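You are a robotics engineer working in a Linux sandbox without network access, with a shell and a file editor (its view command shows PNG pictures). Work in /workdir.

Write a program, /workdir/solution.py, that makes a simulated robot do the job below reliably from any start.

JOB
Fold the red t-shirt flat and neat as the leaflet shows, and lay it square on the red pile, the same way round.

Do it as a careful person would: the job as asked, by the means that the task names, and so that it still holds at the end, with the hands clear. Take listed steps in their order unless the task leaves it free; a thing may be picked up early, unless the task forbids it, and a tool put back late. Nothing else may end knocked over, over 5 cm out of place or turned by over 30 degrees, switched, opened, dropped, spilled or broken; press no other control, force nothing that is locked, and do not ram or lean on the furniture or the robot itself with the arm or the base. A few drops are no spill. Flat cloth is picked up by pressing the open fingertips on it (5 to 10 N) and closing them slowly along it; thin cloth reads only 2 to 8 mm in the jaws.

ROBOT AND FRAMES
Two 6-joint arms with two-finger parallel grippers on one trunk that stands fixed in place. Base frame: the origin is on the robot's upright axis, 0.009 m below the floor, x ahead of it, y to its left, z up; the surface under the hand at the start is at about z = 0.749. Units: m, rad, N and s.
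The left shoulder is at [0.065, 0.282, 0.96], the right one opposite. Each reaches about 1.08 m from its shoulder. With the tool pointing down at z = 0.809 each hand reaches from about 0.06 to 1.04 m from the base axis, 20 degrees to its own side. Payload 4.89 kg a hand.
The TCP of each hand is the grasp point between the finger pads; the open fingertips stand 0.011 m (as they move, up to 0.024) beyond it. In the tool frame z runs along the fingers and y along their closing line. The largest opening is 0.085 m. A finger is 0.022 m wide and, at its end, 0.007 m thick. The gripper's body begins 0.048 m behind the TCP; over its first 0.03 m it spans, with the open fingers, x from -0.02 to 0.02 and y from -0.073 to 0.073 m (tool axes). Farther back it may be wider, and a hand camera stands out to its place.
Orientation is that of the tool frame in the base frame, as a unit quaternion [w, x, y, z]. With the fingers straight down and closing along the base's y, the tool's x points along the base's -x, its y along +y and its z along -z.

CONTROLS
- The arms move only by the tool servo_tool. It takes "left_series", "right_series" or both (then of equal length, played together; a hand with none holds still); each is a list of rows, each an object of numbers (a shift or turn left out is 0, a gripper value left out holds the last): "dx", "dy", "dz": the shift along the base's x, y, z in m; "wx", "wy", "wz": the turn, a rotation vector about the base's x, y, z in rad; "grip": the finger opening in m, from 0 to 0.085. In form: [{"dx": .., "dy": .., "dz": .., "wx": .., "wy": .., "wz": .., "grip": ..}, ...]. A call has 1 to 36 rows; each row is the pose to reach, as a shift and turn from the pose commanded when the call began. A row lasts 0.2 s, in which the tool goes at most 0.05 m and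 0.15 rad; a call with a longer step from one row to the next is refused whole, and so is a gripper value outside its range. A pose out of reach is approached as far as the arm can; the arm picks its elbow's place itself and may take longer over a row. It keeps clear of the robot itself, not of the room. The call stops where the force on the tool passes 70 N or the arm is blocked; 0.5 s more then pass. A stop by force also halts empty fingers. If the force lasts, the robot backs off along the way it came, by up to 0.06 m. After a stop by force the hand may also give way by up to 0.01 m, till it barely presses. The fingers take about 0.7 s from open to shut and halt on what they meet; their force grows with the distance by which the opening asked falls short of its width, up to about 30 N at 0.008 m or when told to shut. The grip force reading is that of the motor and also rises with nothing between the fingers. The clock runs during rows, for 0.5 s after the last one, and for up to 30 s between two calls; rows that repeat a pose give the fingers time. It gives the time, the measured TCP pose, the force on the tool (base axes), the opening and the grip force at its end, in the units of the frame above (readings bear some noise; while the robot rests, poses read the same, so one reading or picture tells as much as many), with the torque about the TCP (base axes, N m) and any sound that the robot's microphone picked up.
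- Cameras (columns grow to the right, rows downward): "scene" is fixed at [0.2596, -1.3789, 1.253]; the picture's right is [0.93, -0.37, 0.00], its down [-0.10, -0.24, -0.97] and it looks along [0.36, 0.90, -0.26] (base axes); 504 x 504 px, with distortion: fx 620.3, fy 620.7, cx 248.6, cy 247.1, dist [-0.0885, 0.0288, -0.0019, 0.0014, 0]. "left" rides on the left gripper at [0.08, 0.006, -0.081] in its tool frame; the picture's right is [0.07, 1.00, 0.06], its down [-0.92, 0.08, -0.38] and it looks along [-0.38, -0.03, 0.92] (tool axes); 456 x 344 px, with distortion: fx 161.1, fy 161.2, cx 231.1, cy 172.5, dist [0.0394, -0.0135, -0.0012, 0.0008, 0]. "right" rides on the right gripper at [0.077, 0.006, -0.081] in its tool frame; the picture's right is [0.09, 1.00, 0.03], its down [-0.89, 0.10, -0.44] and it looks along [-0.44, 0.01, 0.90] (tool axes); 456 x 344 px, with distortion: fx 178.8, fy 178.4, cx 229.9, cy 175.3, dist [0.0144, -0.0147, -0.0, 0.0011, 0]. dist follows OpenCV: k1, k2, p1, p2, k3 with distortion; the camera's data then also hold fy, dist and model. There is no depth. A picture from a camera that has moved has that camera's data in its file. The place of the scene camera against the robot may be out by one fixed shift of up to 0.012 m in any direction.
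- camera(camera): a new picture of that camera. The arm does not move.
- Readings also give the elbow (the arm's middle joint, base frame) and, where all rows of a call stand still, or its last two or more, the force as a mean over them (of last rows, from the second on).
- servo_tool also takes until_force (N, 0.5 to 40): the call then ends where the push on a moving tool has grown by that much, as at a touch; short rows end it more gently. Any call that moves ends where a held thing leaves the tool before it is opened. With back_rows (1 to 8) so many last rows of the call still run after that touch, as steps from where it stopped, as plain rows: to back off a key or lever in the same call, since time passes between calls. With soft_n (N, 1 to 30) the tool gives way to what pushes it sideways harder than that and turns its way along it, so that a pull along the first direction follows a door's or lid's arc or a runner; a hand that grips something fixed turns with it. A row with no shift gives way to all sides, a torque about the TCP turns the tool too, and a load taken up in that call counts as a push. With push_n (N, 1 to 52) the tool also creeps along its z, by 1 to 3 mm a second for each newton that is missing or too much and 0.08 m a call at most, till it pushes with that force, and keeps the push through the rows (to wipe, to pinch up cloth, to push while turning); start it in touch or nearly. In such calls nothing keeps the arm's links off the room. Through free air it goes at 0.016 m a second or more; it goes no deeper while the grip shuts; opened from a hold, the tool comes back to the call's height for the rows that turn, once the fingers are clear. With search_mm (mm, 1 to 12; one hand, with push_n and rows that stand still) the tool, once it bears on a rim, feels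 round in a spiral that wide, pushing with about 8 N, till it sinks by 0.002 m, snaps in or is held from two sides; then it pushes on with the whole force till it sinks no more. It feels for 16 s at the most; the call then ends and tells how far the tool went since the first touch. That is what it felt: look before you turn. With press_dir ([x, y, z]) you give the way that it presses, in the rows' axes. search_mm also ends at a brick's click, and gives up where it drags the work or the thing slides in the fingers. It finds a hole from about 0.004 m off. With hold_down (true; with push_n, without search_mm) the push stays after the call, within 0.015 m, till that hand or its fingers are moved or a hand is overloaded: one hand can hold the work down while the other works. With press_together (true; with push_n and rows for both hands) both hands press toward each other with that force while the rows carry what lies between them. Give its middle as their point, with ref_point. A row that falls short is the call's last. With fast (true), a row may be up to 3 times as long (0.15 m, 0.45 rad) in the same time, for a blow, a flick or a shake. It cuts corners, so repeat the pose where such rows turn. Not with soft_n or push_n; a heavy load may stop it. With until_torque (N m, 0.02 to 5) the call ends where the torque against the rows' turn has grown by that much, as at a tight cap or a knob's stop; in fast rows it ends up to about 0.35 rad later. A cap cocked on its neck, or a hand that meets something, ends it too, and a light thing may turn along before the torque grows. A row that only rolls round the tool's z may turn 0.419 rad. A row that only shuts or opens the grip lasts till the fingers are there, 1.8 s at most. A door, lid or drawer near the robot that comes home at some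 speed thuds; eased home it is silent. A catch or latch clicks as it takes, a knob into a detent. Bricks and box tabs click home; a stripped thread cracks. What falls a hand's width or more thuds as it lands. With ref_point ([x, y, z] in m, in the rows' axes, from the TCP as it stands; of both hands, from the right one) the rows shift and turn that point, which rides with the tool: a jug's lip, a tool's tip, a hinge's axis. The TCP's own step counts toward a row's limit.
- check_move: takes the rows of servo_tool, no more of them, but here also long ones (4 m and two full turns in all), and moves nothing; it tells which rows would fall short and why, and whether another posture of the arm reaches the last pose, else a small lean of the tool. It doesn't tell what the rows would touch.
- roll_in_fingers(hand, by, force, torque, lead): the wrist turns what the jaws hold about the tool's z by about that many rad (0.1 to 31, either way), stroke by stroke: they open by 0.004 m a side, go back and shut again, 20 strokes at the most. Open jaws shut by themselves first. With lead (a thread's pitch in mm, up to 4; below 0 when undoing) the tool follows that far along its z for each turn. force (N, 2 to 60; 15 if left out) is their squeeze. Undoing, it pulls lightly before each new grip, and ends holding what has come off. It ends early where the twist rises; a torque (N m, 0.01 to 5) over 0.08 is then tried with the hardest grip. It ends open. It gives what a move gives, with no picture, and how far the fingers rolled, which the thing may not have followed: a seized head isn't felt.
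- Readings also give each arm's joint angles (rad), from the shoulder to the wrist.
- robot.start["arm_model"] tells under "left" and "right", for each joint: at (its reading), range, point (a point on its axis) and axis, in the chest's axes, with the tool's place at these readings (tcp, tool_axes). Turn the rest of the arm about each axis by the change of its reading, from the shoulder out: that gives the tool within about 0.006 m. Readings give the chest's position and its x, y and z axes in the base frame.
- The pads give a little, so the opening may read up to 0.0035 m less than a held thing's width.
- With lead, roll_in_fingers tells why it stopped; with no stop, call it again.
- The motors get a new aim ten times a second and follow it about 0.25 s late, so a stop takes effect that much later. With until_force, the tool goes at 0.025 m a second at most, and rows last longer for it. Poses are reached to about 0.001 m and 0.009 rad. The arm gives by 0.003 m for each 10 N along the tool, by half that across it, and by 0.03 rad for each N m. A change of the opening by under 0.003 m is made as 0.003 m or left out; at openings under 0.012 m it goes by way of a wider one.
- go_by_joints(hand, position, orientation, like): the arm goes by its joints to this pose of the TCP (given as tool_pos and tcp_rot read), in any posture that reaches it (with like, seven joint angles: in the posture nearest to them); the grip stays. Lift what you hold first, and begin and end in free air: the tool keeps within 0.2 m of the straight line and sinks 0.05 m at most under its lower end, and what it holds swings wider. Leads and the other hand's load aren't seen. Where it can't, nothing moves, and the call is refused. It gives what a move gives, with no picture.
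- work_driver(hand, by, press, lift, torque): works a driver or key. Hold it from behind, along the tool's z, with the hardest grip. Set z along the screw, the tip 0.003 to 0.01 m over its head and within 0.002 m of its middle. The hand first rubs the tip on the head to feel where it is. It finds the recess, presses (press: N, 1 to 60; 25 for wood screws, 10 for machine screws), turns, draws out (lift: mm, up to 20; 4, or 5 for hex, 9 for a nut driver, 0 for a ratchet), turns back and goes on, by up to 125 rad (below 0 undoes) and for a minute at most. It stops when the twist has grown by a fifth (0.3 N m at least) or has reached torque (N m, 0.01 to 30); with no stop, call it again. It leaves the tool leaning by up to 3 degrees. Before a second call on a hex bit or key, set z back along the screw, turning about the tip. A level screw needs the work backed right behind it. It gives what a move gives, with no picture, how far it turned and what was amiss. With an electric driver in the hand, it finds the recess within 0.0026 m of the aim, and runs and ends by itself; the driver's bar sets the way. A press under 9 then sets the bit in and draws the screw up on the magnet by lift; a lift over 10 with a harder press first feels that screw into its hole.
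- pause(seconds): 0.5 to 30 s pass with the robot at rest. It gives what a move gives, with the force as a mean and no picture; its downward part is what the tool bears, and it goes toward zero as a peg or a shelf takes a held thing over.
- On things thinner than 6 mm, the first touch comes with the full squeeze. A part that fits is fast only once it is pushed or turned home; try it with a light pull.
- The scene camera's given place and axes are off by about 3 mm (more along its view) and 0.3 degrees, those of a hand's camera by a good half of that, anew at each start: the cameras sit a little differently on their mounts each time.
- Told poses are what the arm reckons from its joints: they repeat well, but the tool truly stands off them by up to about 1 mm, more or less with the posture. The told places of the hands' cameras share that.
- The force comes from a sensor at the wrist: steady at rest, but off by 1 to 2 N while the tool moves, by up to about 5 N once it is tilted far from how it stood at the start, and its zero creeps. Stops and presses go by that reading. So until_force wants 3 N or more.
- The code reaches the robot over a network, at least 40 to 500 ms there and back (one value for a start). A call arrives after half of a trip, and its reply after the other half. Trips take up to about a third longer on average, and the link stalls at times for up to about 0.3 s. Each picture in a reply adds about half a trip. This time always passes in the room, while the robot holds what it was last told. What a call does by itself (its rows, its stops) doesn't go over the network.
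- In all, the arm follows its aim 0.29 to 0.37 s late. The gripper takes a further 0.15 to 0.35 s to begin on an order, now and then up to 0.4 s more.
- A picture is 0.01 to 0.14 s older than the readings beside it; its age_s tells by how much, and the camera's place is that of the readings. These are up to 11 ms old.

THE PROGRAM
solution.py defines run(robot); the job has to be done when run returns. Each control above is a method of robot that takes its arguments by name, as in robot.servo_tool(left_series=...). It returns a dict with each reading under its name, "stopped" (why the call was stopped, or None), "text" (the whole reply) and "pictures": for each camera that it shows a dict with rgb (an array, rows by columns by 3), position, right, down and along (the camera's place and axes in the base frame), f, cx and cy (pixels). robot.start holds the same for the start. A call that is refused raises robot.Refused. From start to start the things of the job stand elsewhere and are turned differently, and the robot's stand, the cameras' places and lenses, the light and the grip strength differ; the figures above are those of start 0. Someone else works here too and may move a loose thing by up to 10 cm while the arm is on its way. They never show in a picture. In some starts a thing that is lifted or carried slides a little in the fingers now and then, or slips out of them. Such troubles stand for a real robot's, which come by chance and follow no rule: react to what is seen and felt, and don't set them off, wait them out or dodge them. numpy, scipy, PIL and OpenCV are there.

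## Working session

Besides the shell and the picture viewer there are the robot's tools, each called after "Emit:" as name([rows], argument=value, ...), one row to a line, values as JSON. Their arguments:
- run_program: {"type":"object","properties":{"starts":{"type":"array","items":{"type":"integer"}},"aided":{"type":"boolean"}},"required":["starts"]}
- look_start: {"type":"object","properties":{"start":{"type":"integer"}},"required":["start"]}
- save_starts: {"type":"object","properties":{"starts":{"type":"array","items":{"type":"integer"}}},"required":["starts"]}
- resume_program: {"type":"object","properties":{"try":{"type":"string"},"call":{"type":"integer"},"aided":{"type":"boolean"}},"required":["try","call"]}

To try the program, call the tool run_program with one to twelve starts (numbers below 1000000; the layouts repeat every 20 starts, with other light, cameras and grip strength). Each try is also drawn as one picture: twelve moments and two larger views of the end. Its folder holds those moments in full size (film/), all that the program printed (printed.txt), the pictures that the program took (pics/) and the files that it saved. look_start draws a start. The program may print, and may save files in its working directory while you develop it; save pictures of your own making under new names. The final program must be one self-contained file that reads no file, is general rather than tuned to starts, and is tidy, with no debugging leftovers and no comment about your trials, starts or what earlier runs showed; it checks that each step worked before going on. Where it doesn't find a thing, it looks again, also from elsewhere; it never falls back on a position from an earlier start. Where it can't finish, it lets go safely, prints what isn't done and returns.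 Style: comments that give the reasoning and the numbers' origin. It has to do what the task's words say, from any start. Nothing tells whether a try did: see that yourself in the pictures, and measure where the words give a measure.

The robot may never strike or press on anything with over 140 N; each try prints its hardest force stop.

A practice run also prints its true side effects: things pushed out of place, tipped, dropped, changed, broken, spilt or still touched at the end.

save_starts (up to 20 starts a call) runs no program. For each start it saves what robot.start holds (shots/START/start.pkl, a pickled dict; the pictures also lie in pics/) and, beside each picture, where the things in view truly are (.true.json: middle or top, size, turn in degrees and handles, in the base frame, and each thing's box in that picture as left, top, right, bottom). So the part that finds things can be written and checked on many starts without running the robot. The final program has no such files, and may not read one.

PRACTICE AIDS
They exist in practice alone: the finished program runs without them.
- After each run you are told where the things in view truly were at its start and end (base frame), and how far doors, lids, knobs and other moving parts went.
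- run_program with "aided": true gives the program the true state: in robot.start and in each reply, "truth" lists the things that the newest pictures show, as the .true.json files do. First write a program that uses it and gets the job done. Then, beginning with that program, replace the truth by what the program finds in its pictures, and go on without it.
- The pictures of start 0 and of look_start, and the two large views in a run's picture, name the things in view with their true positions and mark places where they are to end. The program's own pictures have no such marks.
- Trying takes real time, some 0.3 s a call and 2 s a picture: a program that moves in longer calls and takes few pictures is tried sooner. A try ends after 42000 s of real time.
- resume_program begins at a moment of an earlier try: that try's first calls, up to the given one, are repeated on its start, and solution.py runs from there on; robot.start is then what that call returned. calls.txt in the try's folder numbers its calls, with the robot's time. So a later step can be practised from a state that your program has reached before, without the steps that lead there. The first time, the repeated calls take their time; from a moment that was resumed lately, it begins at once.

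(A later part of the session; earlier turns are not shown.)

```bash
cd /workdir && cat src/c_arms.py | head -c 29500
```

```text
# ---------------------------------------------------------------- the arms' shape and reach
#
# A pose is six numbers: the place of the shut fingertips, the yaw of the line along which
# the fingers close (0: along y), and the level direction in which the fingers lean, as long
# as their angle from the vertical. Blending such numbers never winds the wrist the long way.

# Lengths between the joint axes, from robot.start['arm_model'].
UPPER_ARM, FOREARM, WRIST_INSET, WRIST_LINK, WRIST_TO_TCP = 0.425, 0.392, 0.134, 0.100, 0.242
TCP_TO_TIP = 0.024
REACH = UPPER_ARM + FOREARM - 0.008     # short of the straight elbow, where the arm crawls
FULL_LENGTH = np.hypot(REACH + np.hypot(WRIST_TO_TCP + TCP_TO_TIP, WRIST_LINK), WRIST_INSET)
ROLL_RANGE = 2.9                        # the last joint ends at 3.05 rad
BALLS = np.array([0.06, 0.06, 0.06, 0.07, 0.07, 0.05, 0.05, 0.05,    # upper arm, elbow, forearm
                  0.06, 0.06, 0.06, 0.05, 0.045,                     # wrist and gripper body
                  0.03, 0.026, 0.026, 0.02])                         # camera, knuckles, fingers
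# The robot keeps an arm 3 cm off the other's upper arm, and a gripper 5.5 cm.
GUARD = np.outer(np.arange(len(BALLS)) < 4, np.where(np.arange(len(BALLS)) < 11, 0.03, 0.055))
NEAREST = BALLS + BALLS[:, None] + np.maximum(GUARD, GUARD.T)
UP = np.array([0, 0, 1.0])


def rotation_of(poses):
    """The tool's axes as columns: turned by the yaw while pointing down, then leaned."""
    yaw, lean = poses[..., 3], poses[..., 4:]
    angle = np.hypot(lean[..., :1], lean[..., 1:])
    fingers = np.concatenate([lean * np.sinc(angle / np.pi), -np.cos(angle)], -1)
    closing = np.stack([-np.sin(yaw), np.cos(yaw), 0 * yaw], -1)
    closing -= dot(closing, fingers)[..., None] * (fingers - UP) / (1 + np.cos(angle))
    return np.stack([np.cross(closing, fingers), closing, fingers], -1)


def pose_from(tcp, rotation):
    fingers = rotation[:, 2]
    slope = np.hypot(*fingers[:2])
    pose = np.r_[tcp + TCP_TO_TIP * fingers, 0, fingers[:2] * np.arctan2(slope, -fingers[2]) / max(slope, 1e-9)]
    rest = rotation_of(pose).T @ rotation
    pose[3] = -angle_of(rest[:, 0])
    return pose


def pose_at(xy, z, closing, lean=(0, 0)):
    """The pose with the fingertips at a place, closing along a level direction."""
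    return np.r_[xy, z, angle_of(closing) - np.pi / 2, lean]


def raised(pose, by):
    return pose + np.r_[0, 0, by, 0, 0, 0]


def withdrawn(poses):
    """Where hands go after letting go: back along their fingers, then up."""
    back = np.array(poses)
    back[..., :3] -= 0.045 * rotation_of(back)[..., 2]
    return np.stack([back, raised(back, 0.08)], -2)


def tip_rise(opening):
    """How far open fingertips stand back from shut ones: 13 mm wide open, on 57 mm links."""
    return 0.057 - np.sqrt(0.057 ** 2 - (opening / 2 - 0.0063) ** 2)


class Arm:
    """Where an arm's links are in a pose, elbow up."""

    def __init__(self, hand, start):
        self.side = SIDE[hand]
        self.base = np.add(start['arm_model'][hand]['point'][0], start['chest position'])

    def shape(self, poses):
        """Middles of balls that cover the arm, its overreach, and its joints' spare travel."""
        rotation = rotation_of(poses)
        tool_x, tool_y, tool_z = np.moveaxis(rotation, -1, 0)
        tip = poses[..., :3]
        wrist = tip - (WRIST_TO_TCP + TCP_TO_TIP) * tool_z
        out = wrist - self.base
        radius = np.maximum(np.hypot(out[..., 0], out[..., 1]), 0.14)
        bearing = np.arctan2(out[..., 1], out[..., 0]) + self.side * np.arcsin(WRIST_INSET / radius)
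        ahead = np.stack([np.cos(bearing), np.sin(bearing), 0 * bearing], -1)
        across = np.cross(UP, ahead)
        link = np.cross(tool_z, across)
        off_singular = np.sqrt(dot(link, link))
        link /= np.maximum(off_singular, 1e-6)[..., None]
        knee = wrist - WRIST_LINK * link
        run, rise = dot(knee - self.base, ahead), knee[..., 2] - self.base[2]
        span = np.hypot(run, rise)
        lift = np.arctan2(rise, run) + np.arccos(np.clip(
            (UPPER_ARM ** 2 + span ** 2 - FOREARM ** 2) / (2 * UPPER_ARM * span), -1, 1))
        upper = UPPER_ARM * (np.cos(lift)[..., None] * ahead + np.sin(lift)[..., None] * UP)
        inset = -self.side * WRIST_INSET * across
        elbow, end = self.base + upper, knee - inset
        balls = [self.base + inset + f * upper for f in (0.05, 0.38, 0.7, 1)]
        balls += [elbow + f * (end - elbow) for f in (0, 0.25, 0.5, 0.75, 1)]
        balls += [knee, wrist, tip - 0.19 * tool_z, tip - 0.12 * tool_z, tip - 0.11 * tool_z + 0.085 * tool_x,
                  tip - 0.075 * tool_z + 0.04 * tool_y, tip - 0.075 * tool_z - 0.04 * tool_y, tip - 0.02 * tool_z]
        roll = np.arctan2(-dot(link, tool_y), -dot(link, tool_x))
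        wound = poses[..., 3] - bearing
        roll = wound + wrap(roll - wound)
        balls = np.stack(balls, -2)
        off_trunk = np.sqrt(balls[..., 0] ** 2 + balls[..., 1] ** 2) - BALLS - np.where(balls[..., 2] < 1.1, 0.1, 0.04)
        spare = np.minimum.reduce([span - 0.25, radius - 0.25, 0.3 * (off_singular - 0.45),
                                   0.3 * (ROLL_RANGE - np.abs(roll)), off_trunk.min(-1)])
        return balls, span - REACH, spare

    def drawn_in(self, poses, margin=0):
        """The poses, each brought toward the shoulder by as much as it is out of reach."""
        poses = np.array(poses, float)
        for _ in range(4):
            out = poses[..., :2] - self.base[:2]
            over = np.maximum(self.shape(poses)[1] + margin, 0)
            poses[..., :2] -= out * (over / np.linalg.norm(out, axis=-1))[..., None]
        return poses


def gap_between(balls, other):
    apart = np.sqrt(np.abs((balls ** 2).sum(-1)[..., :, None] + (other ** 2).sum(-1)[..., None, :]
                           - 2 * balls @ np.swapaxes(other, -1, -2)))
    return (apart - NEAREST).min((-1, -2))


# Cloth slides on the table with a third of its load, so a third of the shirt could hang over
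# the rim before it slips off. This much is a fifth.
OVERHANG = 0.1


class Room:
    """What has been found out about the table and the things on it."""

    def __init__(self):
        self.z = ROUGH_TABLE_Z
        self.table = self.leaflet = self.pile = None
        self.pile_height = 0.065

    @contextlib.contextmanager
    def imagine(self, **things):
        """Plan as if these things stood otherwise."""
        known = dict(vars(self))
        vars(self).update(things)
        try:
            yield
        finally:

    def gap(self, balls):
        """The least clearance of an arm from the things; fingers may touch table and pile."""
        height = balls[..., 2] - self.z
        gap = (height - BALLS)[..., :-1].min(-1) + 0.015
        if self.pile:
            apart = np.maximum(self.pile.outside(balls), height - self.pile_height + 0.015)
            gap = np.minimum(gap, (apart - BALLS)[..., :-1].min(-1))
            # Tall furniture stands 0.12 m beyond the table's end that is farther from the pile;
            # beside the robot its handles halve that distance.
            ahead, aside = self.table.coordinates(balls)
            beyond = -np.sign(self.table.local(self.pile.centre)[1]) * aside - TABLE_SIZE[1] / 2
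            gap = np.minimum(gap, (np.where(ahead < -0.55, 0.06, 0.12) - beyond - BALLS).min(-1))
        if self.leaflet:
            behind_foot = self.leaflet.coordinates(balls)[0] + LEAFLET_SIZE[0] / 2
            off_face = (height * LEAFLET_LEAN - behind_foot * LEAFLET_HEIGHT) / np.hypot(LEAFLET_LEAN, LEAFLET_HEIGHT)
            apart = np.maximum.reduce([self.leaflet.outside(balls), height - LEAFLET_HEIGHT, off_face])
            gap = np.minimum(gap, (apart - BALLS).min(-1) - 0.015)
        return gap

    def clear(self, points):
        """How far points on the table are from the pile and the leaflet."""
        return np.minimum(self.pile.outside(points), self.leaflet.outside(points) - 0.01)

    def free(self, points):
        """How far they are from those and from the table's rim."""
        return np.minimum(-self.table.outside(points), self.clear(points))

    def spots(self, margin):
        """Places on the table, 3 cm apart, with that much free room around them."""
        spots = self.table.world(lattice(*(np.arange(-size / 2, size / 2, 0.03) for size in TABLE_SIZE)))
        return spots[self.free(spots) > margin]

    def headings(self, degrees):
        return self.table.angle + np.radians(np.arange(0, 360, degrees))

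    def places(self, outline, angles):
        """Frames in which cloth of this outline stays on the table and off the other things, and
        the cost of a narrow fit in each."""
        middle, rim = outline.mean(0), outline[::12]
        spots = self.spots(0.08)
        spots = spots[np.linalg.norm(spots, axis=1) < 1.05]
        frames = []
        for angle in angles:
            turn = Frame((0, 0), angle)
            rims = spots[:, None] + turn.world(rim - middle)
            roomy = (self.clear(rims).min(-1) > 0.015) & (self.table.outside(rims).max(-1) < OVERHANG)
            frames += [Frame(spot - turn.world(middle), angle) for spot in spots[roomy]]
        free = np.array([self.free(frame.world(rim)).min() for frame in frames])
        return np.array(frames), np.interp(free, (-OVERHANG, 0.015, 0.05), (12, 0.7, 0))


# ---------------------------------------------------------------- choosing hands and leans

IMPOSSIBLE = 100.0
LEVEL_LEANS = np.radians(sorted(range(-64, 65, 8), key=abs))
FREE_LEANS = np.array([[0, 0]] + [np.radians(tilt) * heading(a) for tilt in (12, 25, 40, 58)
                                  for a in np.radians(np.arange(0, 360, 36))])
LONGEST_LEAN = np.arctan2(WRIST_TO_TCP + TCP_TO_TIP, WRIST_LINK)    # puts the hand in line with the arm
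STRETCHES = np.array([0.25, 0.45, 0.6, 0.75, 0.88, 1])              # shares of the way to that lean


def tightness(gap):
    """The cost of a clearance: nothing from 4 cm on, and prohibitive below zero."""
    return np.where(gap < 0, IMPOSSIBLE * (1 - gap), (np.maximum(0.04 - gap, 0) / 0.04) ** 2)


class Planner:
    """Fits wished-for tracks of poses to the arms.

    Fingers that press on the table must both touch it, so in a track's `pressed` stages a
    hand may lean only about its closing line; in the others any way. A hand may also be
    turned by half a turn, and by `turns` where the closing line is not critical.
    """

    def __init__(self, arms, room):
        self.arms, self.room = arms, room

    def choices(self, hand, tracks, pressed, turn):
        """For tracks (..., stage, 6): poses (..., stage, lean, 6), their balls and their costs."""
        arm = self.arms[hand]
        tracks = np.array(tracks, float)
        yaw = np.unwrap(tracks[..., 3], axis=-1) + turn
        out = tracks[..., :2] - arm.base[:2]
        wound = yaw - np.arctan2(out[..., 1], out[..., 0]) - 0.2 * arm.side
        middle = (wound.max(-1, keepdims=True) + wound.min(-1, keepdims=True)) / 2
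        tracks[..., 3] = yaw + wrap(middle) - middle
        longest = LONGEST_LEAN * out / np.linalg.norm(out, axis=-1, keepdims=True) - tracks[..., 4:]
        leans = np.concatenate([np.broadcast_to(FREE_LEANS, tracks.shape[:-1] + FREE_LEANS.shape),
                                STRETCHES[:, None] * longest[..., None, :]], -2)
        level = np.resize(LEVEL_LEANS, leans.shape[-2])[:, None]
        weight, on_table = np.ones((tracks.shape[-2], 1)), np.ones(leans.shape[:-1])
        for stage in pressed:
            leans[..., stage, :, :] = level * np.moveaxis(heading(tracks[..., stage, 3]), 0, -1)[..., None, :]
            weight[stage] = 8
            on_table[..., stage, :] = -4 * self.room.table.outside(tracks[..., stage, None, :])
        poses = np.repeat(tracks[..., None, :], leans.shape[-2], -2)
        poses[..., 4:] += leans
        balls, over, spare = arm.shape(poses)
        gap = np.minimum.reduce([self.room.gap(balls), spare, -4 * over, on_table])
        return poses, balls, tightness(gap) + weight * (leans ** 2).sum(-1)

    def at_arms_length(self, tracks):
        """Which of many sets of tracks (set, track, stage, 6) stay within the arms' full length."""
        near = {hand: np.linalg.norm(tracks[..., :3] - arm.base, axis=-1).max(-1) < FULL_LENGTH
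                for hand, arm in self.arms.items()}
        return np.any([np.all([near[hand][:, k] for k, hand in enumerate(order)], 0)
                       for order in itertools.permutations(HANDS, tracks.shape[1])], 0)

    def alone(self, hand, tracks, pressed=(0,), turns=(0,)):
        """The cost of many tracks (..., stage, 6) for an arm, if the other were not there."""
        return np.min([self.choices(hand, tracks, pressed, turn + half)[2].min(-1).sum(-1) + 3 * turn ** 2
                       for turn in turns for half in (0, np.pi)], 0)

    def rough_cost(self, tracks, **options):
        """The cost of many sets of tracks (set, track, stage, 6), the arms taken one by one."""
        cost = {hand: self.alone(hand, tracks, **options) for hand in HANDS}
        return np.min([sum(cost[hand][:, k] for k, hand in enumerate(order))
                       for order in itertools.permutations(HANDS, np.shape(tracks)[1])], 0)

    def step_costs(self, frames, tracks_in, **options):
        """The rough cost of a step in each frame. Most are ruled out by the arms' length alone."""
        tracks = np.array([tracks_in(frame, self.room.z) for frame in frames])
        costs = np.full(len(frames), 10 * IMPOSSIBLE)
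        near = np.flatnonzero(self.at_arms_length(tracks)) if len(frames) else []
        for first in range(0, len(near), 60):
            costs[near[first:first + 60]] = self.rough_cost(tracks[near[first:first + 60]], **options)
        return costs

    def plan(self, tracks, pressed=(0,), turns=(0,), orders=None, held=False):
        """The cheapest way to follow one or two tracks: its cost, and poses for each hand.

        `orders` lists which hands may take the tracks. With `held`, the yaws stay as given.
        """
        best = (np.inf, None)
        for order in orders or itertools.permutations(HANDS, len(tracks)):
            ways = []
            for hand, track in zip(order, tracks):
                found = [(3 * turn ** 2, *self.choices(hand, track, pressed, turn + half))
                         for turn in turns for half in ((0,) if held else (0, np.pi))]
                ways.append([(way[0] + way[3].min(-1).sum(), *way) for way in found])
            for pair in sorted(itertools.product(*ways), key=lambda pair: sum(way[0] for way in pair))[:12]:
                if sum(way[0] for way in pair) >= best[0] or best[1] and max(way[0] for way in pair) > IMPOSSIBLE:
                    break
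                cost, poses = self.together(order, [way[2:] for way in pair])
                cost += sum(way[1] for way in pair)
                if cost < best[0]:
                    best = (cost, dict(zip(order, poses)))
        return best

    def demand(self, tracks, **options):
        cost, plan = self.plan(tracks, **options)
        if cost > IMPOSSIBLE:
            raise Setback('the arms cannot reach for the next step')
        return plan

    def best(self, options, tracks_of, tries=25, **settings):
        """Of options given as (rough cost, further cost, option), the cheapest that can be planned:
        its whole cost, the plan and the option."""
        best = (IMPOSSIBLE, None, None)
        for count, (rough, further, option) in enumerate(sorted(options, key=lambda o: o[0] + o[1])):
            if rough + further >= best[0] or count > tries * (1 if best[1] else 20):
                break
            cost, plan = self.plan(tracks_of(option), **settings)
            if cost + further < best[0]:
                best = (cost + further, plan, option)
        return best

    def gap(self, order, poses):
        """The least clearance of these hands in poses (hand, ..., 6), from all that limits them."""
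        shapes = [self.arms[hand].shape(part) for hand, part in zip(order, poses)]
        gaps = [np.minimum.reduce([self.room.gap(balls), spare, -4 * over]) for balls, over, spare in shapes]
        return np.minimum.reduce(gaps + [gap_between(shapes[0][0], other[0]) for other in shapes[1:]])

    def together(self, order, ways):
        """Stage by stage, the leans that keep the arms apart, on the way too, and change least."""
        total, chosen = 0, []
        extra = np.zeros((len(ways), 1, 2))
        stages = len(ways[0][0])
        for stage in range(stages):
            poses, balls, costs = (np.array([way[k][stage] for way in ways]) for k in range(3))
            leans = poses[..., 4:] - poses[:, :1, 4:]
            costs += 0.5 * ((leans - extra) ** 2).sum(-1)
            for thorough in (False, True):
                if thorough:
                    joint = costs[0] if len(ways) == 1 else (
                        costs[0][:, None] + costs[1] + tightness(gap_between(balls[0][:, None], balls[1])))
                    picks = np.array(np.unravel_index(np.argsort(joint, axis=None)[:40], joint.shape))
                else:
                    picks = costs.argmin(1, keepdims=True)
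                ends = np.take_along_axis(poses, picks[..., None], 1)[:, :, None]
                before = chosen[-1][:, None, None] if chosen else ends
                passed = before + (ends - before) * np.linspace(0.2, 1, 5)[:, None]
                if chosen and stage == stages - 1:
                    away = [self.arms[hand].drawn_in(withdrawn(end[:, 0]), 0.01) for hand, end in zip(order, ends)]
                    passed = np.concatenate([passed, away], 2)
                gap = self.gap(order, passed).min(-1)
                cost = np.take_along_axis(costs, picks, 1).sum(0) + tightness(gap)
                if gap[0] > 0.035 or costs.min(1).max() > IMPOSSIBLE:
                    break
            total += cost.min()
            extra = np.take_along_axis(leans, picks[:, cost.argmin(), None, None], 1)
            chosen.append(ends[:, cost.argmin(), 0])
            if total > IMPOSSIBLE:
                break
        return total, np.swapaxes(chosen, 0, 1)


# ---------------------------------------------------------------- moving and looking

ROW_SHIFT, ROW_TURN, CALL_ROWS = 0.044, 0.14, 36      # just inside servo_tool's limits
WIDE_OPEN = 0.085
PRESS_N = 7                                           # the task asks for 5 to 10 N on cloth


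class Hands:
    """The robot's controls in terms of poses."""

    def __init__(self, robot, room):
        self.robot, self.room = robot, room
        self.arms = {hand: Arm(hand, robot.start) for hand in HANDS}
        self.pose = {}
        self.note(robot.start)
        # A picture is clear from its top edge to the fingertips, 30 degrees ahead of the tool's
        # axis. This is how far ahead of that axis the middle of the clear part lies.
        self.squint = {}
        for hand in HANDS:
            camera = robot.start['pictures'][hand]
            pitch = np.arcsin(-rotation_of(self.pose[hand])[:, 0] @ camera['along'])
            self.squint[hand] = (np.radians(30) + pitch - np.arctan2(camera['cy'], camera['f'])) / 2

    def note(self, reply):
        self.reply = reply
        for hand in HANDS:
            rotation = Rotation.from_quat(np.roll(reply[hand + '_tcp_rot'], -1)).as_matrix()
            # Of the yaws a whole turn apart, only one lies within the last joint's range.
            pose = pose_from(np.array(reply[hand + '_tool_pos']), rotation)
            poses = pose + np.outer((0, 1, -1), (0, 0, 0, 2 * np.pi, 0, 0))
            self.pose[hand] = poses[self.arms[hand].shape(poses)[2].argmax()]

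    def width(self, hand):
        return self.reply[hand + '_width']

    def force(self, hand):
        return np.array(self.reply[hand + '_ft_force'])

    def home(self, hand):
        """Where a hand waits: as far out to its own side as the room allows."""
        arm = self.arms[hand]
        poses = np.array([np.r_[arm.base + [0.42, aside * arm.side, 0.17], 0, 0, 0]
                          for aside in np.arange(0.03 if self.room.pile else -WRIST_INSET, -0.26, -0.02)])
        return poses[np.minimum(self.room.gap(arm.shape(poses)[0]), 0.04).argmax()]

    def blend(self, tracks, pace=ROW_SHIFT):
        """Poses row by row from where the hands are through the stages of their tracks."""
        stops = np.array([np.vstack([self.pose[hand], track]) for hand, track in tracks.items()])
        paces = np.broadcast_to(pace, stops.shape[1] - 1)
        rows = []
        for k, step in enumerate(paces):
            leg = stops[:, k + 1] - stops[:, k]
            turn = np.hypot(leg[:, 3], np.linalg.norm(leg[:, 4:], axis=1)).max() * 1.15
            count = int(np.ceil(max(np.linalg.norm(leg[:, :3], axis=1).max() / step,
                                    turn / (ROW_TURN * max(1, step / ROW_SHIFT)), 1)))
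            rows += [stops[:, k] + leg * (n + 1) / count for n in range(count)]
        return dict(zip(tracks, np.swapaxes(rows, 0, 1)))

    def play(self, rows, grip=None, **options):
        """Run rows of poses; `grip` is one opening or one for each row. True if a touch ended it."""
        count = len(next(iter(rows.values())))
        for first in range(0, count, CALL_ROWS):
            part = slice(first, first + CALL_ROWS)
            series = {}
            for hand, poses in rows.items():
                poses = np.vstack([self.pose[hand], poses[part]])
                rotation = rotation_of(poses)
                tcp = poses[:, :3] - TCP_TO_TIP * rotation[:, :, 2]
                steps = np.c_[tcp[1:] - tcp[0], Rotation.from_matrix(rotation[1:] @ rotation[0].T).as_rotvec()]
                if grip is not None:
                    steps = np.c_[steps, np.broadcast_to(grip, count)[part]]
                series[hand + '_series'] = [dict(zip(('dx', 'dy', 'dz', 'wx', 'wy', 'wz', 'grip'), step))
                                            for step in steps.tolist()]
            try:
                self.note(self.robot.servo_tool(**series, **options))
            except self.robot.Refused as refusal:
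                raise Setback(f'a move was refused: {refusal}')
            stopped = self.reply['stopped']
            if stopped and 'as much as was asked' in stopped:
                return True
            if stopped:
                raise Setback(stopped)
            short = max(np.linalg.norm(self.pose[hand][:3] - poses[part][-1][:3]) for hand, poses in rows.items())
            if short > 0.015 and 'push_n' not in options:
                raise Setback(f'a hand fell short by {short:.3f} m')
        return False

    def follow(self, tracks, pace=ROW_SHIFT, grip=None, **options):
        if np.max(pace) > ROW_SHIFT:
            options['fast'] = True
        return self.play(self.blend(tracks, pace), grip, **options)

    def clearance(self, rows):
        """The least gap along rows of poses, for the arms against each other and the things."""
        shapes = [self.arms[hand].shape(np.atleast_2d(rows.get(hand, self.pose[hand]))) for hand in HANDS]
        return min(gap_between(shapes[0][0], shapes[1][0]).min(),
                   *(min(self.room.gap(balls).min(), spare.min() + 0.02) for balls, _, spare in shapes))

    def go(self, goals, grip=None, then=None):
        """Bring empty hands to poses through free air. A hand with no goal makes way, also for
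        the tracks `then` that are to follow."""
        goals = dict(goals)
        for hand in HANDS:
            if hand not in goals:
                other, = goals
                ahead = self.blend({other: np.vstack([goals[other], *(then or {}).values()])})[other]
                crowded = gap_between(self.arms[other].shape(ahead)[0], self.arms[hand].shape(self.pose[hand])[0])
                goals[hand] = self.home(hand) if crowded.min() < 0.08 else self.pose[hand]
        best = (-np.inf, None)
        ways = itertools.product((0.13, 0.34), ('direct', 'early', 'late', 'by home'))
        for pair in itertools.product(ways, repeat=2):
            tracks = {}
            for hand, (height, style) in zip(HANDS, pair):
                leave, arrive = (raised(pose, max(0, self.room.z + height - pose[2]))
                                 for pose in (self.pose[hand], goals[hand]))
                middle = {'direct': (leave + arrive) / 2, 'early': arrive, 'late': leave,
                          'by home': self.home(hand)}[style]
                tracks[hand] = [leave, middle, arrive, goals[hand]]
            rows = {hand: self.arms[hand].drawn_in(poses) for hand, poses in self.blend(tracks, 0.04).items()}
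            worth = min(self.clearance(rows), 0.03) - 2e-4 * len(rows['left'])
            if worth > best[0]:
                best = (worth, rows)
        if self.clearance(best[1]) < min(self.clearance({}), 0) - 0.015:
            raise Setback('no clear way for the hands')
        self.play(best[1], grip)

    def picture(self, hand):
        """A picture from a hand's camera, with a mask of what the robot itself hides in it."""
        picture = dict(self.robot.camera(camera=hand)['pictures'][hand])
        rows, cols = picture['rgb'].shape[:2]
        pixels = np.stack(np.meshgrid(np.arange(1.5, cols, 4), np.arange(1.5, rows, 4)), -1)
        lens = np.array([[picture['f'], 0, picture['cx']], [0, picture.get('fy', picture['f']), picture['cy']], [0, 0, 1]])
        flat = cv2.undistortPoints(pixels.reshape(-1, 1, 2), lens, np.array(picture.get('dist', (0,) * 5), float))[:, 0]
        rays = np.c_[flat, np.ones(len(flat))] @ np.array([picture['right'], picture['down'], picture['along']])
        rays /= np.linalg.norm(rays, axis=1, keepdims=True)
        # Its own fingers hide all beyond the line from the lens over the fingertips' edge.
        rotation = rotation_of(self.pose[hand])
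        to_edge = (self.pose[hand][:3] - picture['position']) @ rotation + [0.015, 0, 0.002]
        in_tool = rays @ rotation
        hidden = in_tool[:, 0] * to_edge[2] < in_tool[:, 2] * to_edge[0]
        for other in HANDS:
            balls = self.arms[other].shape(self.pose[other])[0] - picture['position']
            for ball, radius in list(zip(balls, BALLS + 0.025))[:9 if other == hand else None]:
                hidden |= rays @ ball > np.sqrt(max(ball @ ball - radius ** 2, 0))
        picture['hidden'] = cv2.resize(hidden.reshape(pixels.shape[:2]).astype(np.uint8), (cols, rows),
                                       interpolation=cv2.INTER_NEAREST)
        return picture

    def viewpoint(self, hand, target, height, over=None):
        """A pose from which a hand's camera sees the target from as nearly above `over` as the
        arm allows, and its cost."""
        arm = self.arms[hand]
        over = target if over is None else over
        out = unit(over - arm.base[:2])
        back, turn, tilt, higher = lattice(np.arange(-0.06, 0.7, 0.03), np.radians([0, 25, -25, 50, -50]),
                                           np.radians([0, 7]), [0, 0.08, 0.16]).reshape(-1, 4).T
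        lens = np.c_[over - back[:, None] * out, self.room.z + height + higher]
        yaw = angle_of(out) + turn
        aim = target - lens[:, :2]
        slope = np.maximum(np.linalg.norm(aim, axis=1), 1e-6)
        lean = aim * (np.arctan2(slope, height + higher) / slope)[:, None] + (heading(yaw) * (tilt - self.squint[hand])).T
        poses = np.c_[lens, yaw, lean]
        poses[:, :3] += rotation_of(poses) @ [-0.078, 0, 0.105]
        balls, too_far, spare = arm.shape(poses)
        cost = (0.1 * tightness(np.minimum.reduce([self.room.gap(balls), spare, -4 * too_far]))
                + np.abs(back) + 0.02 * np.abs(turn) + 0.3 * tilt + 0.6 * higher)
        return cost.min(), poses[cost.argmin()]

    def look(self, target, height, over=None, hands=HANDS):
        """A picture of a place on the table, taken by the hand that has the better view."""
        views = {hand: self.viewpoint(hand, target, height, over) for hand in hands}
        hand = min(views, key=lambda hand: views[hand][0] + 0.05 * np.linalg.norm(views[hand][1][:3] - self.home(hand)[:3]))
        goals = {other: self.home(other) for other in HANDS}
        goals[hand] = views[hand][1]
        self.go(goals)
        return self.picture(hand)
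```

```bash
cd /workdir && cat src/e_scout.py; cat src/dev.py src/x2.py src/x6.py cfg.py cfg_lib.py
```

```text
# ---------------------------------------------------------------- finding the things

PINCH_OPENING = 0.044
CLOTH_HEIGHT = 0.004           # the level of a flat shirt's rim: two layers


class Scout:
    """Looks and feels, and keeps the room's description up to date."""

    def __init__(self, hands, planner):
        self.hands, self.planner, self.room = hands, planner, hands.room
        self.shirt_at = self.pile_print = None

    def locate(self, pictures, overview):
        """Note where the table, the leaflet, the heap and the pile are. False if one is missing."""
        room = self.room
        shirts = find_shirts(pictures, room.z)
        if len(shirts) < 2:
            return False
        table = find_table([*pictures, overview], room.z, shirts[0])
        leaflet = find_leaflet([*pictures, overview], room.z, table)
        shirts = find_shirts(pictures, room.z, table)
        if len(shirts) < 2 or not leaflet:
            return False
        room.table, room.leaflet = table, leaflet
        self.shirt_at, room.pile = shirts[0], Frame(shirts[1], table.angle, (0.28, 0.28))
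        return True

    def survey(self):
        """Look around from above the leaflet's height till all is found, then feel the heights."""
        hands, room = self.hands, self.room
        pictures = []
        for ahead, aside in ((0.5, 0.22), (0.68, 0.25), (0.95, 0.3), (0.6, 0.6), (1.0, 0.0)):
            hands.go({hand: hands.viewpoint(hand, np.array([ahead, aside * SIDE[hand] - 0.1]), 0.65,
                                            np.array([0.65, 0.3 * SIDE[hand] - 0.05]))[1] for hand in HANDS}, WIDE_OPEN)
            pictures += [hands.picture(hand) for hand in HANDS]
            if len(pictures) > 4:
                overview = hands.robot.camera(camera='scene')['pictures']['scene']
                if self.locate(pictures, overview):
                    break
        else:
            raise GiveUp('the shirt, the pile and the leaflet were not all found')
        spots = room.spots(0.08)
        apart = np.linalg.norm(spots - self.shirt_at, axis=1)
        room.z = self.feel(spots[apart > 0.3], apart[apart > 0.3], room.z)
        self.locate(pictures, overview)
        room.pile_height = self.feel_pile()
        self.measure_pile()

    def feel(self, spots, dislike, rough_z):
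        """The height of the surface, by a touch at the handiest of some spots."""
        tracks = np.array([[[pose_at(spot, rough_z + 0.03, (0, 1))]] for spot in spots])
        cost, plan = self.planner.plan(tracks[np.argmin(self.planner.rough_cost(tracks) + dislike)])
        if cost > IMPOSSIBLE:
            raise GiveUp('the table or the pile is out of reach')
        (hand, (pose,)), = plan.items()
        self.hands.go({hand: pose}, PINCH_OPENING)
        touched = self.hands.follow({hand: [raised(pose, -0.065)]}, 0.002, until_force=4)
        # A leaning finger touches with the corner of its 22 mm wide tip.
        lean = np.linalg.norm(pose[4:])
        z = self.hands.pose[hand][2] + tip_rise(PINCH_OPENING) - 0.011 * np.sin(lean)
        self.hands.follow({hand: [raised(pose, 0.06)]})
        if not touched:
            raise Setback('no surface was felt where one was seen')
        return z

    def feel_pile(self):
        room = self.room
        return self.feel(room.pile.world([(0, 0), (-0.04, 0)]), [0, 0.1], room.z + room.pile_height) - room.z

    def sight_pile(self):
        room = self.room
        for height, back in ((0.48, 0), (0.6, 0.05), (0.7, 0.15)):
            picture = self.hands.look(room.pile.centre, height, room.pile.centre - back * room.table.axes[0])
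            found = find_pile(picture, room.z + room.pile_height - 0.005, room.pile.centre)
            if found:
                return found
        raise Setback('the pile was not recognised')

    def measure_pile(self):
        self.room.pile, self.pile_print = self.sight_pile()

    def silhouette(self):
        """The rim of the pile and of what lies on it, in the pile's frame. Each half is seen from
        straight above its side, so that a flap that hangs down there shows as well."""
        room, pile = self.room, self.room.pile
        grid = Grid(pile.centre, 0.28, 0.002)
        halves = []
        for side in (1, -1):
            picture = self.hands.look(pile.world((0.02, side * pile.size[1] / 2)), 0.42)
            seen, _, _ = cloth_from_above(grid, [picture], room.z + room.pile_height - FOLDED_HEIGHT / 2,
                                          room.table.outside(grid.xy) < -0.005)
            if not seen.any():
                raise Setback('the pile is no longer where it was seen')
            rim = pile.local(grid.outline(ndimage.binary_opening(seen, iterations=2)))
            halves.append(rim[side * rim[:, 1] > 0])
        return np.vstack(halves)

    def pile_has_moved(self, pictures):
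        """Whether half of the pile's pizza print is missing from its place, as after a shift of 3 cm."""
        room = self.room
        grid = Grid(room.pile.centre, 0.3, 0.004)
        within = room.table.outside(grid.xy) < -0.06
        _, count, printed = cloth_from_above(grid, pictures, room.z + room.pile_height, within)
        return grid.read((count > 0) & ~printed[0], self.pile_print).mean() > 0.5

    def shirt_in(self, pictures):
        """The shirt in these pictures or None, and places at its rim that they do not show."""
        room = self.room
        grid = Grid(self.shirt_at, 0.6, 0.002)
        within = (room.table.outside(grid.xy) < 0.03) & (room.leaflet.outside(grid.xy) > 0)
        common, count, printed = cloth_from_above(grid, pictures, room.z + CLOTH_HEIGHT, within)
        common = ndimage.binary_opening(common & (room.pile.outside(grid.xy) > 0.012), iterations=2)
        found = blobs(ndimage.binary_fill_holes(common), 0.012 / grid.cell ** 2)
        if not found:
            return None, []
        mask = max(found, key=np.sum)
        return Sight(grid, mask, printed), grid.xy[ndimage.binary_dilation(mask, iterations=4) & (count == 0)]

    def sight_shirt(self):
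        """The whole shirt, from above and from either side, so that only its footprint counts;
        or None if it is not on the table."""
        hands, table = self.hands, self.room.table
        for target in (self.shirt_at, *table.world([(-0.1, 0.3), (-0.1, 0), (0.15, 0.2)])):
            self.shirt_at = target
            pictures = [hands.look(target, 0.62)]
            sight, unseen = self.shirt_in(pictures)
            if sight:
                break
        else:
            return None
        self.shirt_at = sight.centre
        radius = np.linalg.norm(sight.rim - sight.centre, axis=1).max()
        for hand in HANDS:
            over = sight.centre + [0, SIDE[hand] * min(radius + 0.03, 0.2)]
            pictures.append(hands.look(sight.centre, min(0.2 + 1.2 * radius, 0.55), over, [hand]))
        if self.pile_has_moved(pictures):
            with contextlib.suppress(Setback):      # the shirt may have fallen across it
                self.measure_pile()
        for _ in range(4):
            sight, unseen = self.shirt_in(pictures)
            if not sight:
                break
            if not len(unseen):
                self.shirt_at = sight.centre
                return sight
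            pictures.append(hands.look(unseen[len(unseen) // 2], 0.55))
        raise Setback('the shirt could not be seen whole')

    def still_there(self, sight, hand, spot):
        """Whether the hand's camera shows the cloth around a spot as it was sighted."""
        grid = Grid(spot, 0.3, 0.002)
        colours, shown = grid.draw(self.hands.picture(hand), self.room.z + CLOTH_HEIGHT)
        depth = sight.grid.read(sight.depths, grid.xy)
        bare = shown & (depth < 0) & (self.room.free(grid.xy) > 0)
        if bare.sum() < 1000:
            return True        # the other hand is in the way, and its own camera will tell
        seen = cloth(balanced(colours, bare))
        far = np.linalg.norm(grid.xy - spot, axis=-1)
        inside, beside = (seen[part][np.argsort(far[part])[:400]]
                          for part in (shown & (depth > 0.005), bare & (np.abs(depth + 0.011) < 0.005)))
        # High folds hide some of the table beside the rim, so that test is the milder one.
        return inside.sum() >= 0.9 * inside.size and beside.sum() <= 0.8 * beside.size

# ---------------- development only
import os, time, pickle, builtins
_LOG = open('log.txt', 'w')
def log(*a):
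    with np.printoptions(precision=3, suppress=True, linewidth=200):
        builtins.print(*a, file=_LOG, flush=True)
try: START = int(os.getcwd().split('start')[-1].split('_')[0])
except ValueError: START = 0
class Spy:
    def __init__(s, robot):
        s.r = robot; s.start = robot.start; s.Refused = robot.Refused; s.n = 0; s.t0 = time.time(); s.truth = None; s.all = []; s.t = 0
    def camera(s, camera):
        r = s.r.camera(camera=camera); s.n += 1
        s.all = r.get('truth', [])
        for t in s.all:
            if t['name'] == 'red t-shirt' and t != s.truth:
                new = s.truth is None or t['own_corners'] != s.truth['own_corners']
                s.truth = t
                if new: log(f'#{s.n}   truth', t['own_corners'], t['neck'], t['top_z'], t['lies_open'])
        return r
    def servo_tool(s, **k):
        import sys
        f = sys._getframe(1); names = []
        while f and len(names) < 2:
            if f.f_code.co_name not in ('play', 'follow'): names.append(f.f_code.co_name)
            f = f.f_back
        r = s.r.servo_tool(**k); s.n += 1
        if names[0] != 'go' or r['stopped']:
            log(f"#{s.n} [{time.time()-s.t0:.0f} t={r['time']} +{r['time']-s.t:.1f}] {names[0]}", *[f"{h[0]}:{np.round(r[h+'_tool_pos'],3).tolist()} F{r[h+'_ft_force']} w{r[h+'_width']} g{r[h+'_finger_force']}".replace(', ', ' ') for h in HANDS if h+'_series' in k], (r['stopped'] or '')[11:75])
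        s.t = r['time']
        return r
    def __getattr__(s, name):
        s.n += 1
        return getattr(s.r, name)
_pic = Hands.picture
def _picture(self, hand):
    p = _pic(self, hand)
    os.makedirs('pk', exist_ok=True); pickle.dump(p, open(f'pk/{self.robot.n:03d}_{hand}.pkl', 'wb'))
    return p
Hands.picture = _picture
def mvs(job, centre, z, name, hand='right'):
    h = job.hands; pics = []
    for d in ((0, 0), (0.1, 0.02), (0.02, 0.11), (-0.11, 0.03), (-0.02, -0.11)):
        pics.append(h.look(centre - [0.03, 0], z - job.room.z + 0.26, centre + d, [hand]))
    pickle.dump((pics, centre, z, h.robot.all), open(name + '.mvs', 'wb'))

def _trace(name):
    cls = next(c for c in (Slider, Spreader, Folder, Stacker, Job) if name in vars(c)); f = getattr(cls, name)
    def g(self, *a, **k):
        log(f'>> {name} cpu={time.process_time():.0f}')
        r = f(self, *a, **k)
        if name == 'bring_within_reach' and r: log('slide', a[1].centre, np.degrees(a[1].angle).round(), r.centre, np.degrees(r.angle).round())
        return r
    setattr(cls, name, g)
for _n in ('shake_out','hang_from_one_hand','fetch','lay_by_hem','bring_within_reach','fold_side','fold_hem','put_on_pile','put_down','trail','take_off_pile','push_home'): _trace(_n)
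_fit = Sight.fit
def _f(self, outline, *a):
    frame, misfit = _fit(self, outline, *a); log('fit', np.ptp(outline, axis=0), round(misfit, 3), frame.centre, round(np.degrees(frame.angle), 1)); return frame, misfit
Sight.fit = _f
_tp = Stacker.transfer_plan
def _t(self, sight):
    plan = _tp(self, sight); P = np.array(list(plan.values())); inw = P[::-1, :, :2] - P[:, :, :2]; inw /= np.linalg.norm(inw, axis=-1, keepdims=True)
    log('toe', round(self.planner.plan(self.transfer_tracks(self.shirt.frame, self.room.z, sight))[0], 1), np.degrees(dot(P[..., 4:], inw)).round().astype(int).tolist()); return plan
Stacker.transfer_plan = _t
_sight = Scout.sight_shirt
def _s(self):
    r = self.hands.robot
    s = _sight(self)
    if s: pickle.dump((self.room.z, s.rim, s.pizza, r.truth), open(f'pk/{r.n:03d}.sight', 'wb')); log('sight', r.n, s.centre, round(s.area, 4))
    self.count = getattr(self, 'count', 0) + 1
    if time.time() - r.t0 > LIMIT or self.count > 26: raise GiveUp('time')
    return s
Scout.sight_shirt = _s
def print(*a): log('PRINT', *a); builtins.print(str(a[-1])[-70:])
LIMIT = 6000
_pd = Job.put_down
def _p(self):
    self.fails = getattr(self, 'fails', 0) + 1
    for h in (*HANDS, 'scene'): self.hands.robot.camera(camera=h)
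    if self.fails == 6: raise GiveUp('fails')
    return _pd(self)
Job.put_down = _p
_mp = Scout.measure_pile
def _m(self):
    _mp(self); r = self.room; f = lambda F: (F.centre, F.angle)
    log('pile', self.hands.robot.n, r.pile.centre, round(np.degrees(r.pile.angle), 1), r.pile.size, round(r.pile_height, 4), [(t['centre'], t['yaw'] + 90) for t in self.hands.robot.all if t['name'].startswith('folded')])
    if not os.path.exists('room.pkl'): pickle.dump(dict(z=r.z, table=f(r.table), leaflet=f(r.leaflet), pile=f(r.pile), pile_height=r.pile_height, heap=(self.shirt_at, 0)), open('room.pkl', 'wb'))
Scout.measure_pile = _m
_rest = Job.rest
def _r(job):
    if job.room.pile_height > 0.075:
        job.hands.robot.camera(camera='scene')
        mvs(job, job.room.pile.centre, job.room.z + job.room.pile_height - FOLDED_HEIGHT, 'end')
    return _rest(job)
Job.rest = _r
_run = run
def run(robot): _run(Spy(robot))

import glob
_q = open('/workdir/queue.txt').read().split('\n')
V = eval('dict(' + _q[0] + ')')
if 'DRY' not in os.environ: open('/workdir/queue.txt', 'w').write('\n'.join(_q[1:]))
PILE = None
exec(open('/workdir/cfg.py').read())
def load_job(robot):
    job = Job(Spy(robot)); R = pickle.load(open(f'/workdir/{SRC}/room.pkl', 'rb')); r = job.room
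    r.z = R['z']; r.table = Frame(*R['table'], TABLE_SIZE); r.leaflet = Frame(*R['leaflet'], LEAFLET_SIZE); r.pile = Frame(*((PILE[:2], np.radians(PILE[2])) if PILE else R['pile']), (.228, .208)); r.pile_height = R['pile_height']
    job.scout.shirt_at = np.array(FRAME[:2]); job.shirt.frame = Frame(FRAME[:2], np.radians(FRAME[2])); job.shirt.laid_by = 'hem'; job.shirt.hem_lays = 1
    P = lambda n: pickle.load(open(glob.glob(f'/workdir/{SRC}/pk/{n:03d}_*.pkl')[0], 'rb'))
    n = int([l for l in open(f'/workdir/{SRC}/log.txt') if l.startswith('pile')][0].split()[1])
    job.scout.pile_print = find_pile(P(n), r.z + r.pile_height - .005, R['pile'][0])[1]
    return job, job.scout.shirt_in([P(n) for n in PICS])[0]
def run(robot):
    robot.start['pictures'] = {h: robot.camera(camera=h)['pictures'][h] for h in HANDS}
    job, sight = load_job(robot); log('VARIANT', V)
    try: experiment(job, sight)
    except (Setback, GiveUp) as e:
        log('SETBACK', e); print('SETBACK', e)
        for c in ('scene', *HANDS): job.hands.robot.camera(camera=c)
SRC='runs/034_start416'; PICS=(95,97,99); FRAME=(0.64,0.0,186)
exec(open('/workdir/cfg_lib.py').read())
def pile_tracks(pile, z, span=CREASE_SPAN):
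    hang = TOP - CREASE_HELD; d=V.get('drag',0)*.001
    stages = ((hang - 0.11, hang + 0.03, 0), (hang + 0.01+d, hang + 0.018, 0), (hang / 2 + 0.005+d*V.get('mid',1), hang / 2 + 0.014, 0.3),
              (0.025+d*V.get('late',1), 0.04, 0.85), (0, 0.02, 1))
    return [[pose_at(pile.world((CREASE_HELD - FOLDED_SIZE[0] / 2 + along, side * span / 2)), z + height,
                     -pile.axes[0], share * 0.5 * LET_GO_LEAN * pile.axes[0]) for along, height, share in stages]
            for side in (-1, 1)]
def experiment(job, sight):
    hands=job.hands; job.folder.recognise(sight); plan=job.stacker.transfer_plan(sight); builtins.print(V)
    if 'DRY' in os.environ: return
    job.scout.still_there=lambda *a:True
    job.fingers.pinch(sight, plan, 4, CREASE_OPENING); probe(job,'pinch')
    hands.follow(stages_of(plan,1,3)); probe(job,'hang')
    hands.follow(stages_of(plan,3,8)); probe(job,'over')
    hands.follow(stages_of(plan,8,9),.035); probe(job,'half')
    hands.follow(stages_of(plan,9),[.035,.02]); probe(job,'down')
    job.fingers.let_go(plan); report(job)
def probe(job,tag):
    h=job.hands; r=h.robot.camera(camera='scene'); T=h.robot.truth; a,b=h.pose['left'],h.pose['right']
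    F=Frame((a+b)[:2]/2,angle_of((a-b)[:2])-np.pi/2); P=np.array(T['own_corners']+[T['neck']])
    builtins.print(tag,str(np.rint(np.c_[F.local(P),P[:,2]-a[2]]*1000).astype(int).tolist()).replace(' ',''))
    p=r['pictures']['scene']; u,v,_=project(p,(a+b)[:3]/2-[0,0,.1]); cv2.imwrite(f'probe_{h.robot.n:03d}_{tag}.png',cv2.resize(cv2.getRectSubPix(p['rgb'],(170,190),(float(u),float(v))),None,fx=2,fy=2,interpolation=cv2.INTER_CUBIC)[...,::-1])
def report(job):
    room=job.room; room.pile_height+=FOLDED_HEIGHT; q=job.scout.silhouette(); mm=lambda v:str(np.rint(np.array(v)*1000).astype(int).tolist()).replace(' ','')
    al=(-.09,-.045,0,.045,.07,.09); T=job.hands.robot.truth
    builtins.print('L',mm([q[np.abs(q[:,0]-a)<.004,1].max() for a in al]),'R',mm([-q[np.abs(q[:,0]-a)<.004,1].min() for a in al]),'len',mm([q[:,0].min(),q[:,0].max()]),'own',mm(room.pile.local(np.array(T['own_corners']+[T['neck']]))),'top',mm(T['top_z']-room.z-room.pile_height+FOLDED_HEIGHT))
    job.hands.robot.camera(camera='scene'); mvs(job,room.pile.centre,room.z+room.pile_height-FOLDED_HEIGHT,'end')
```

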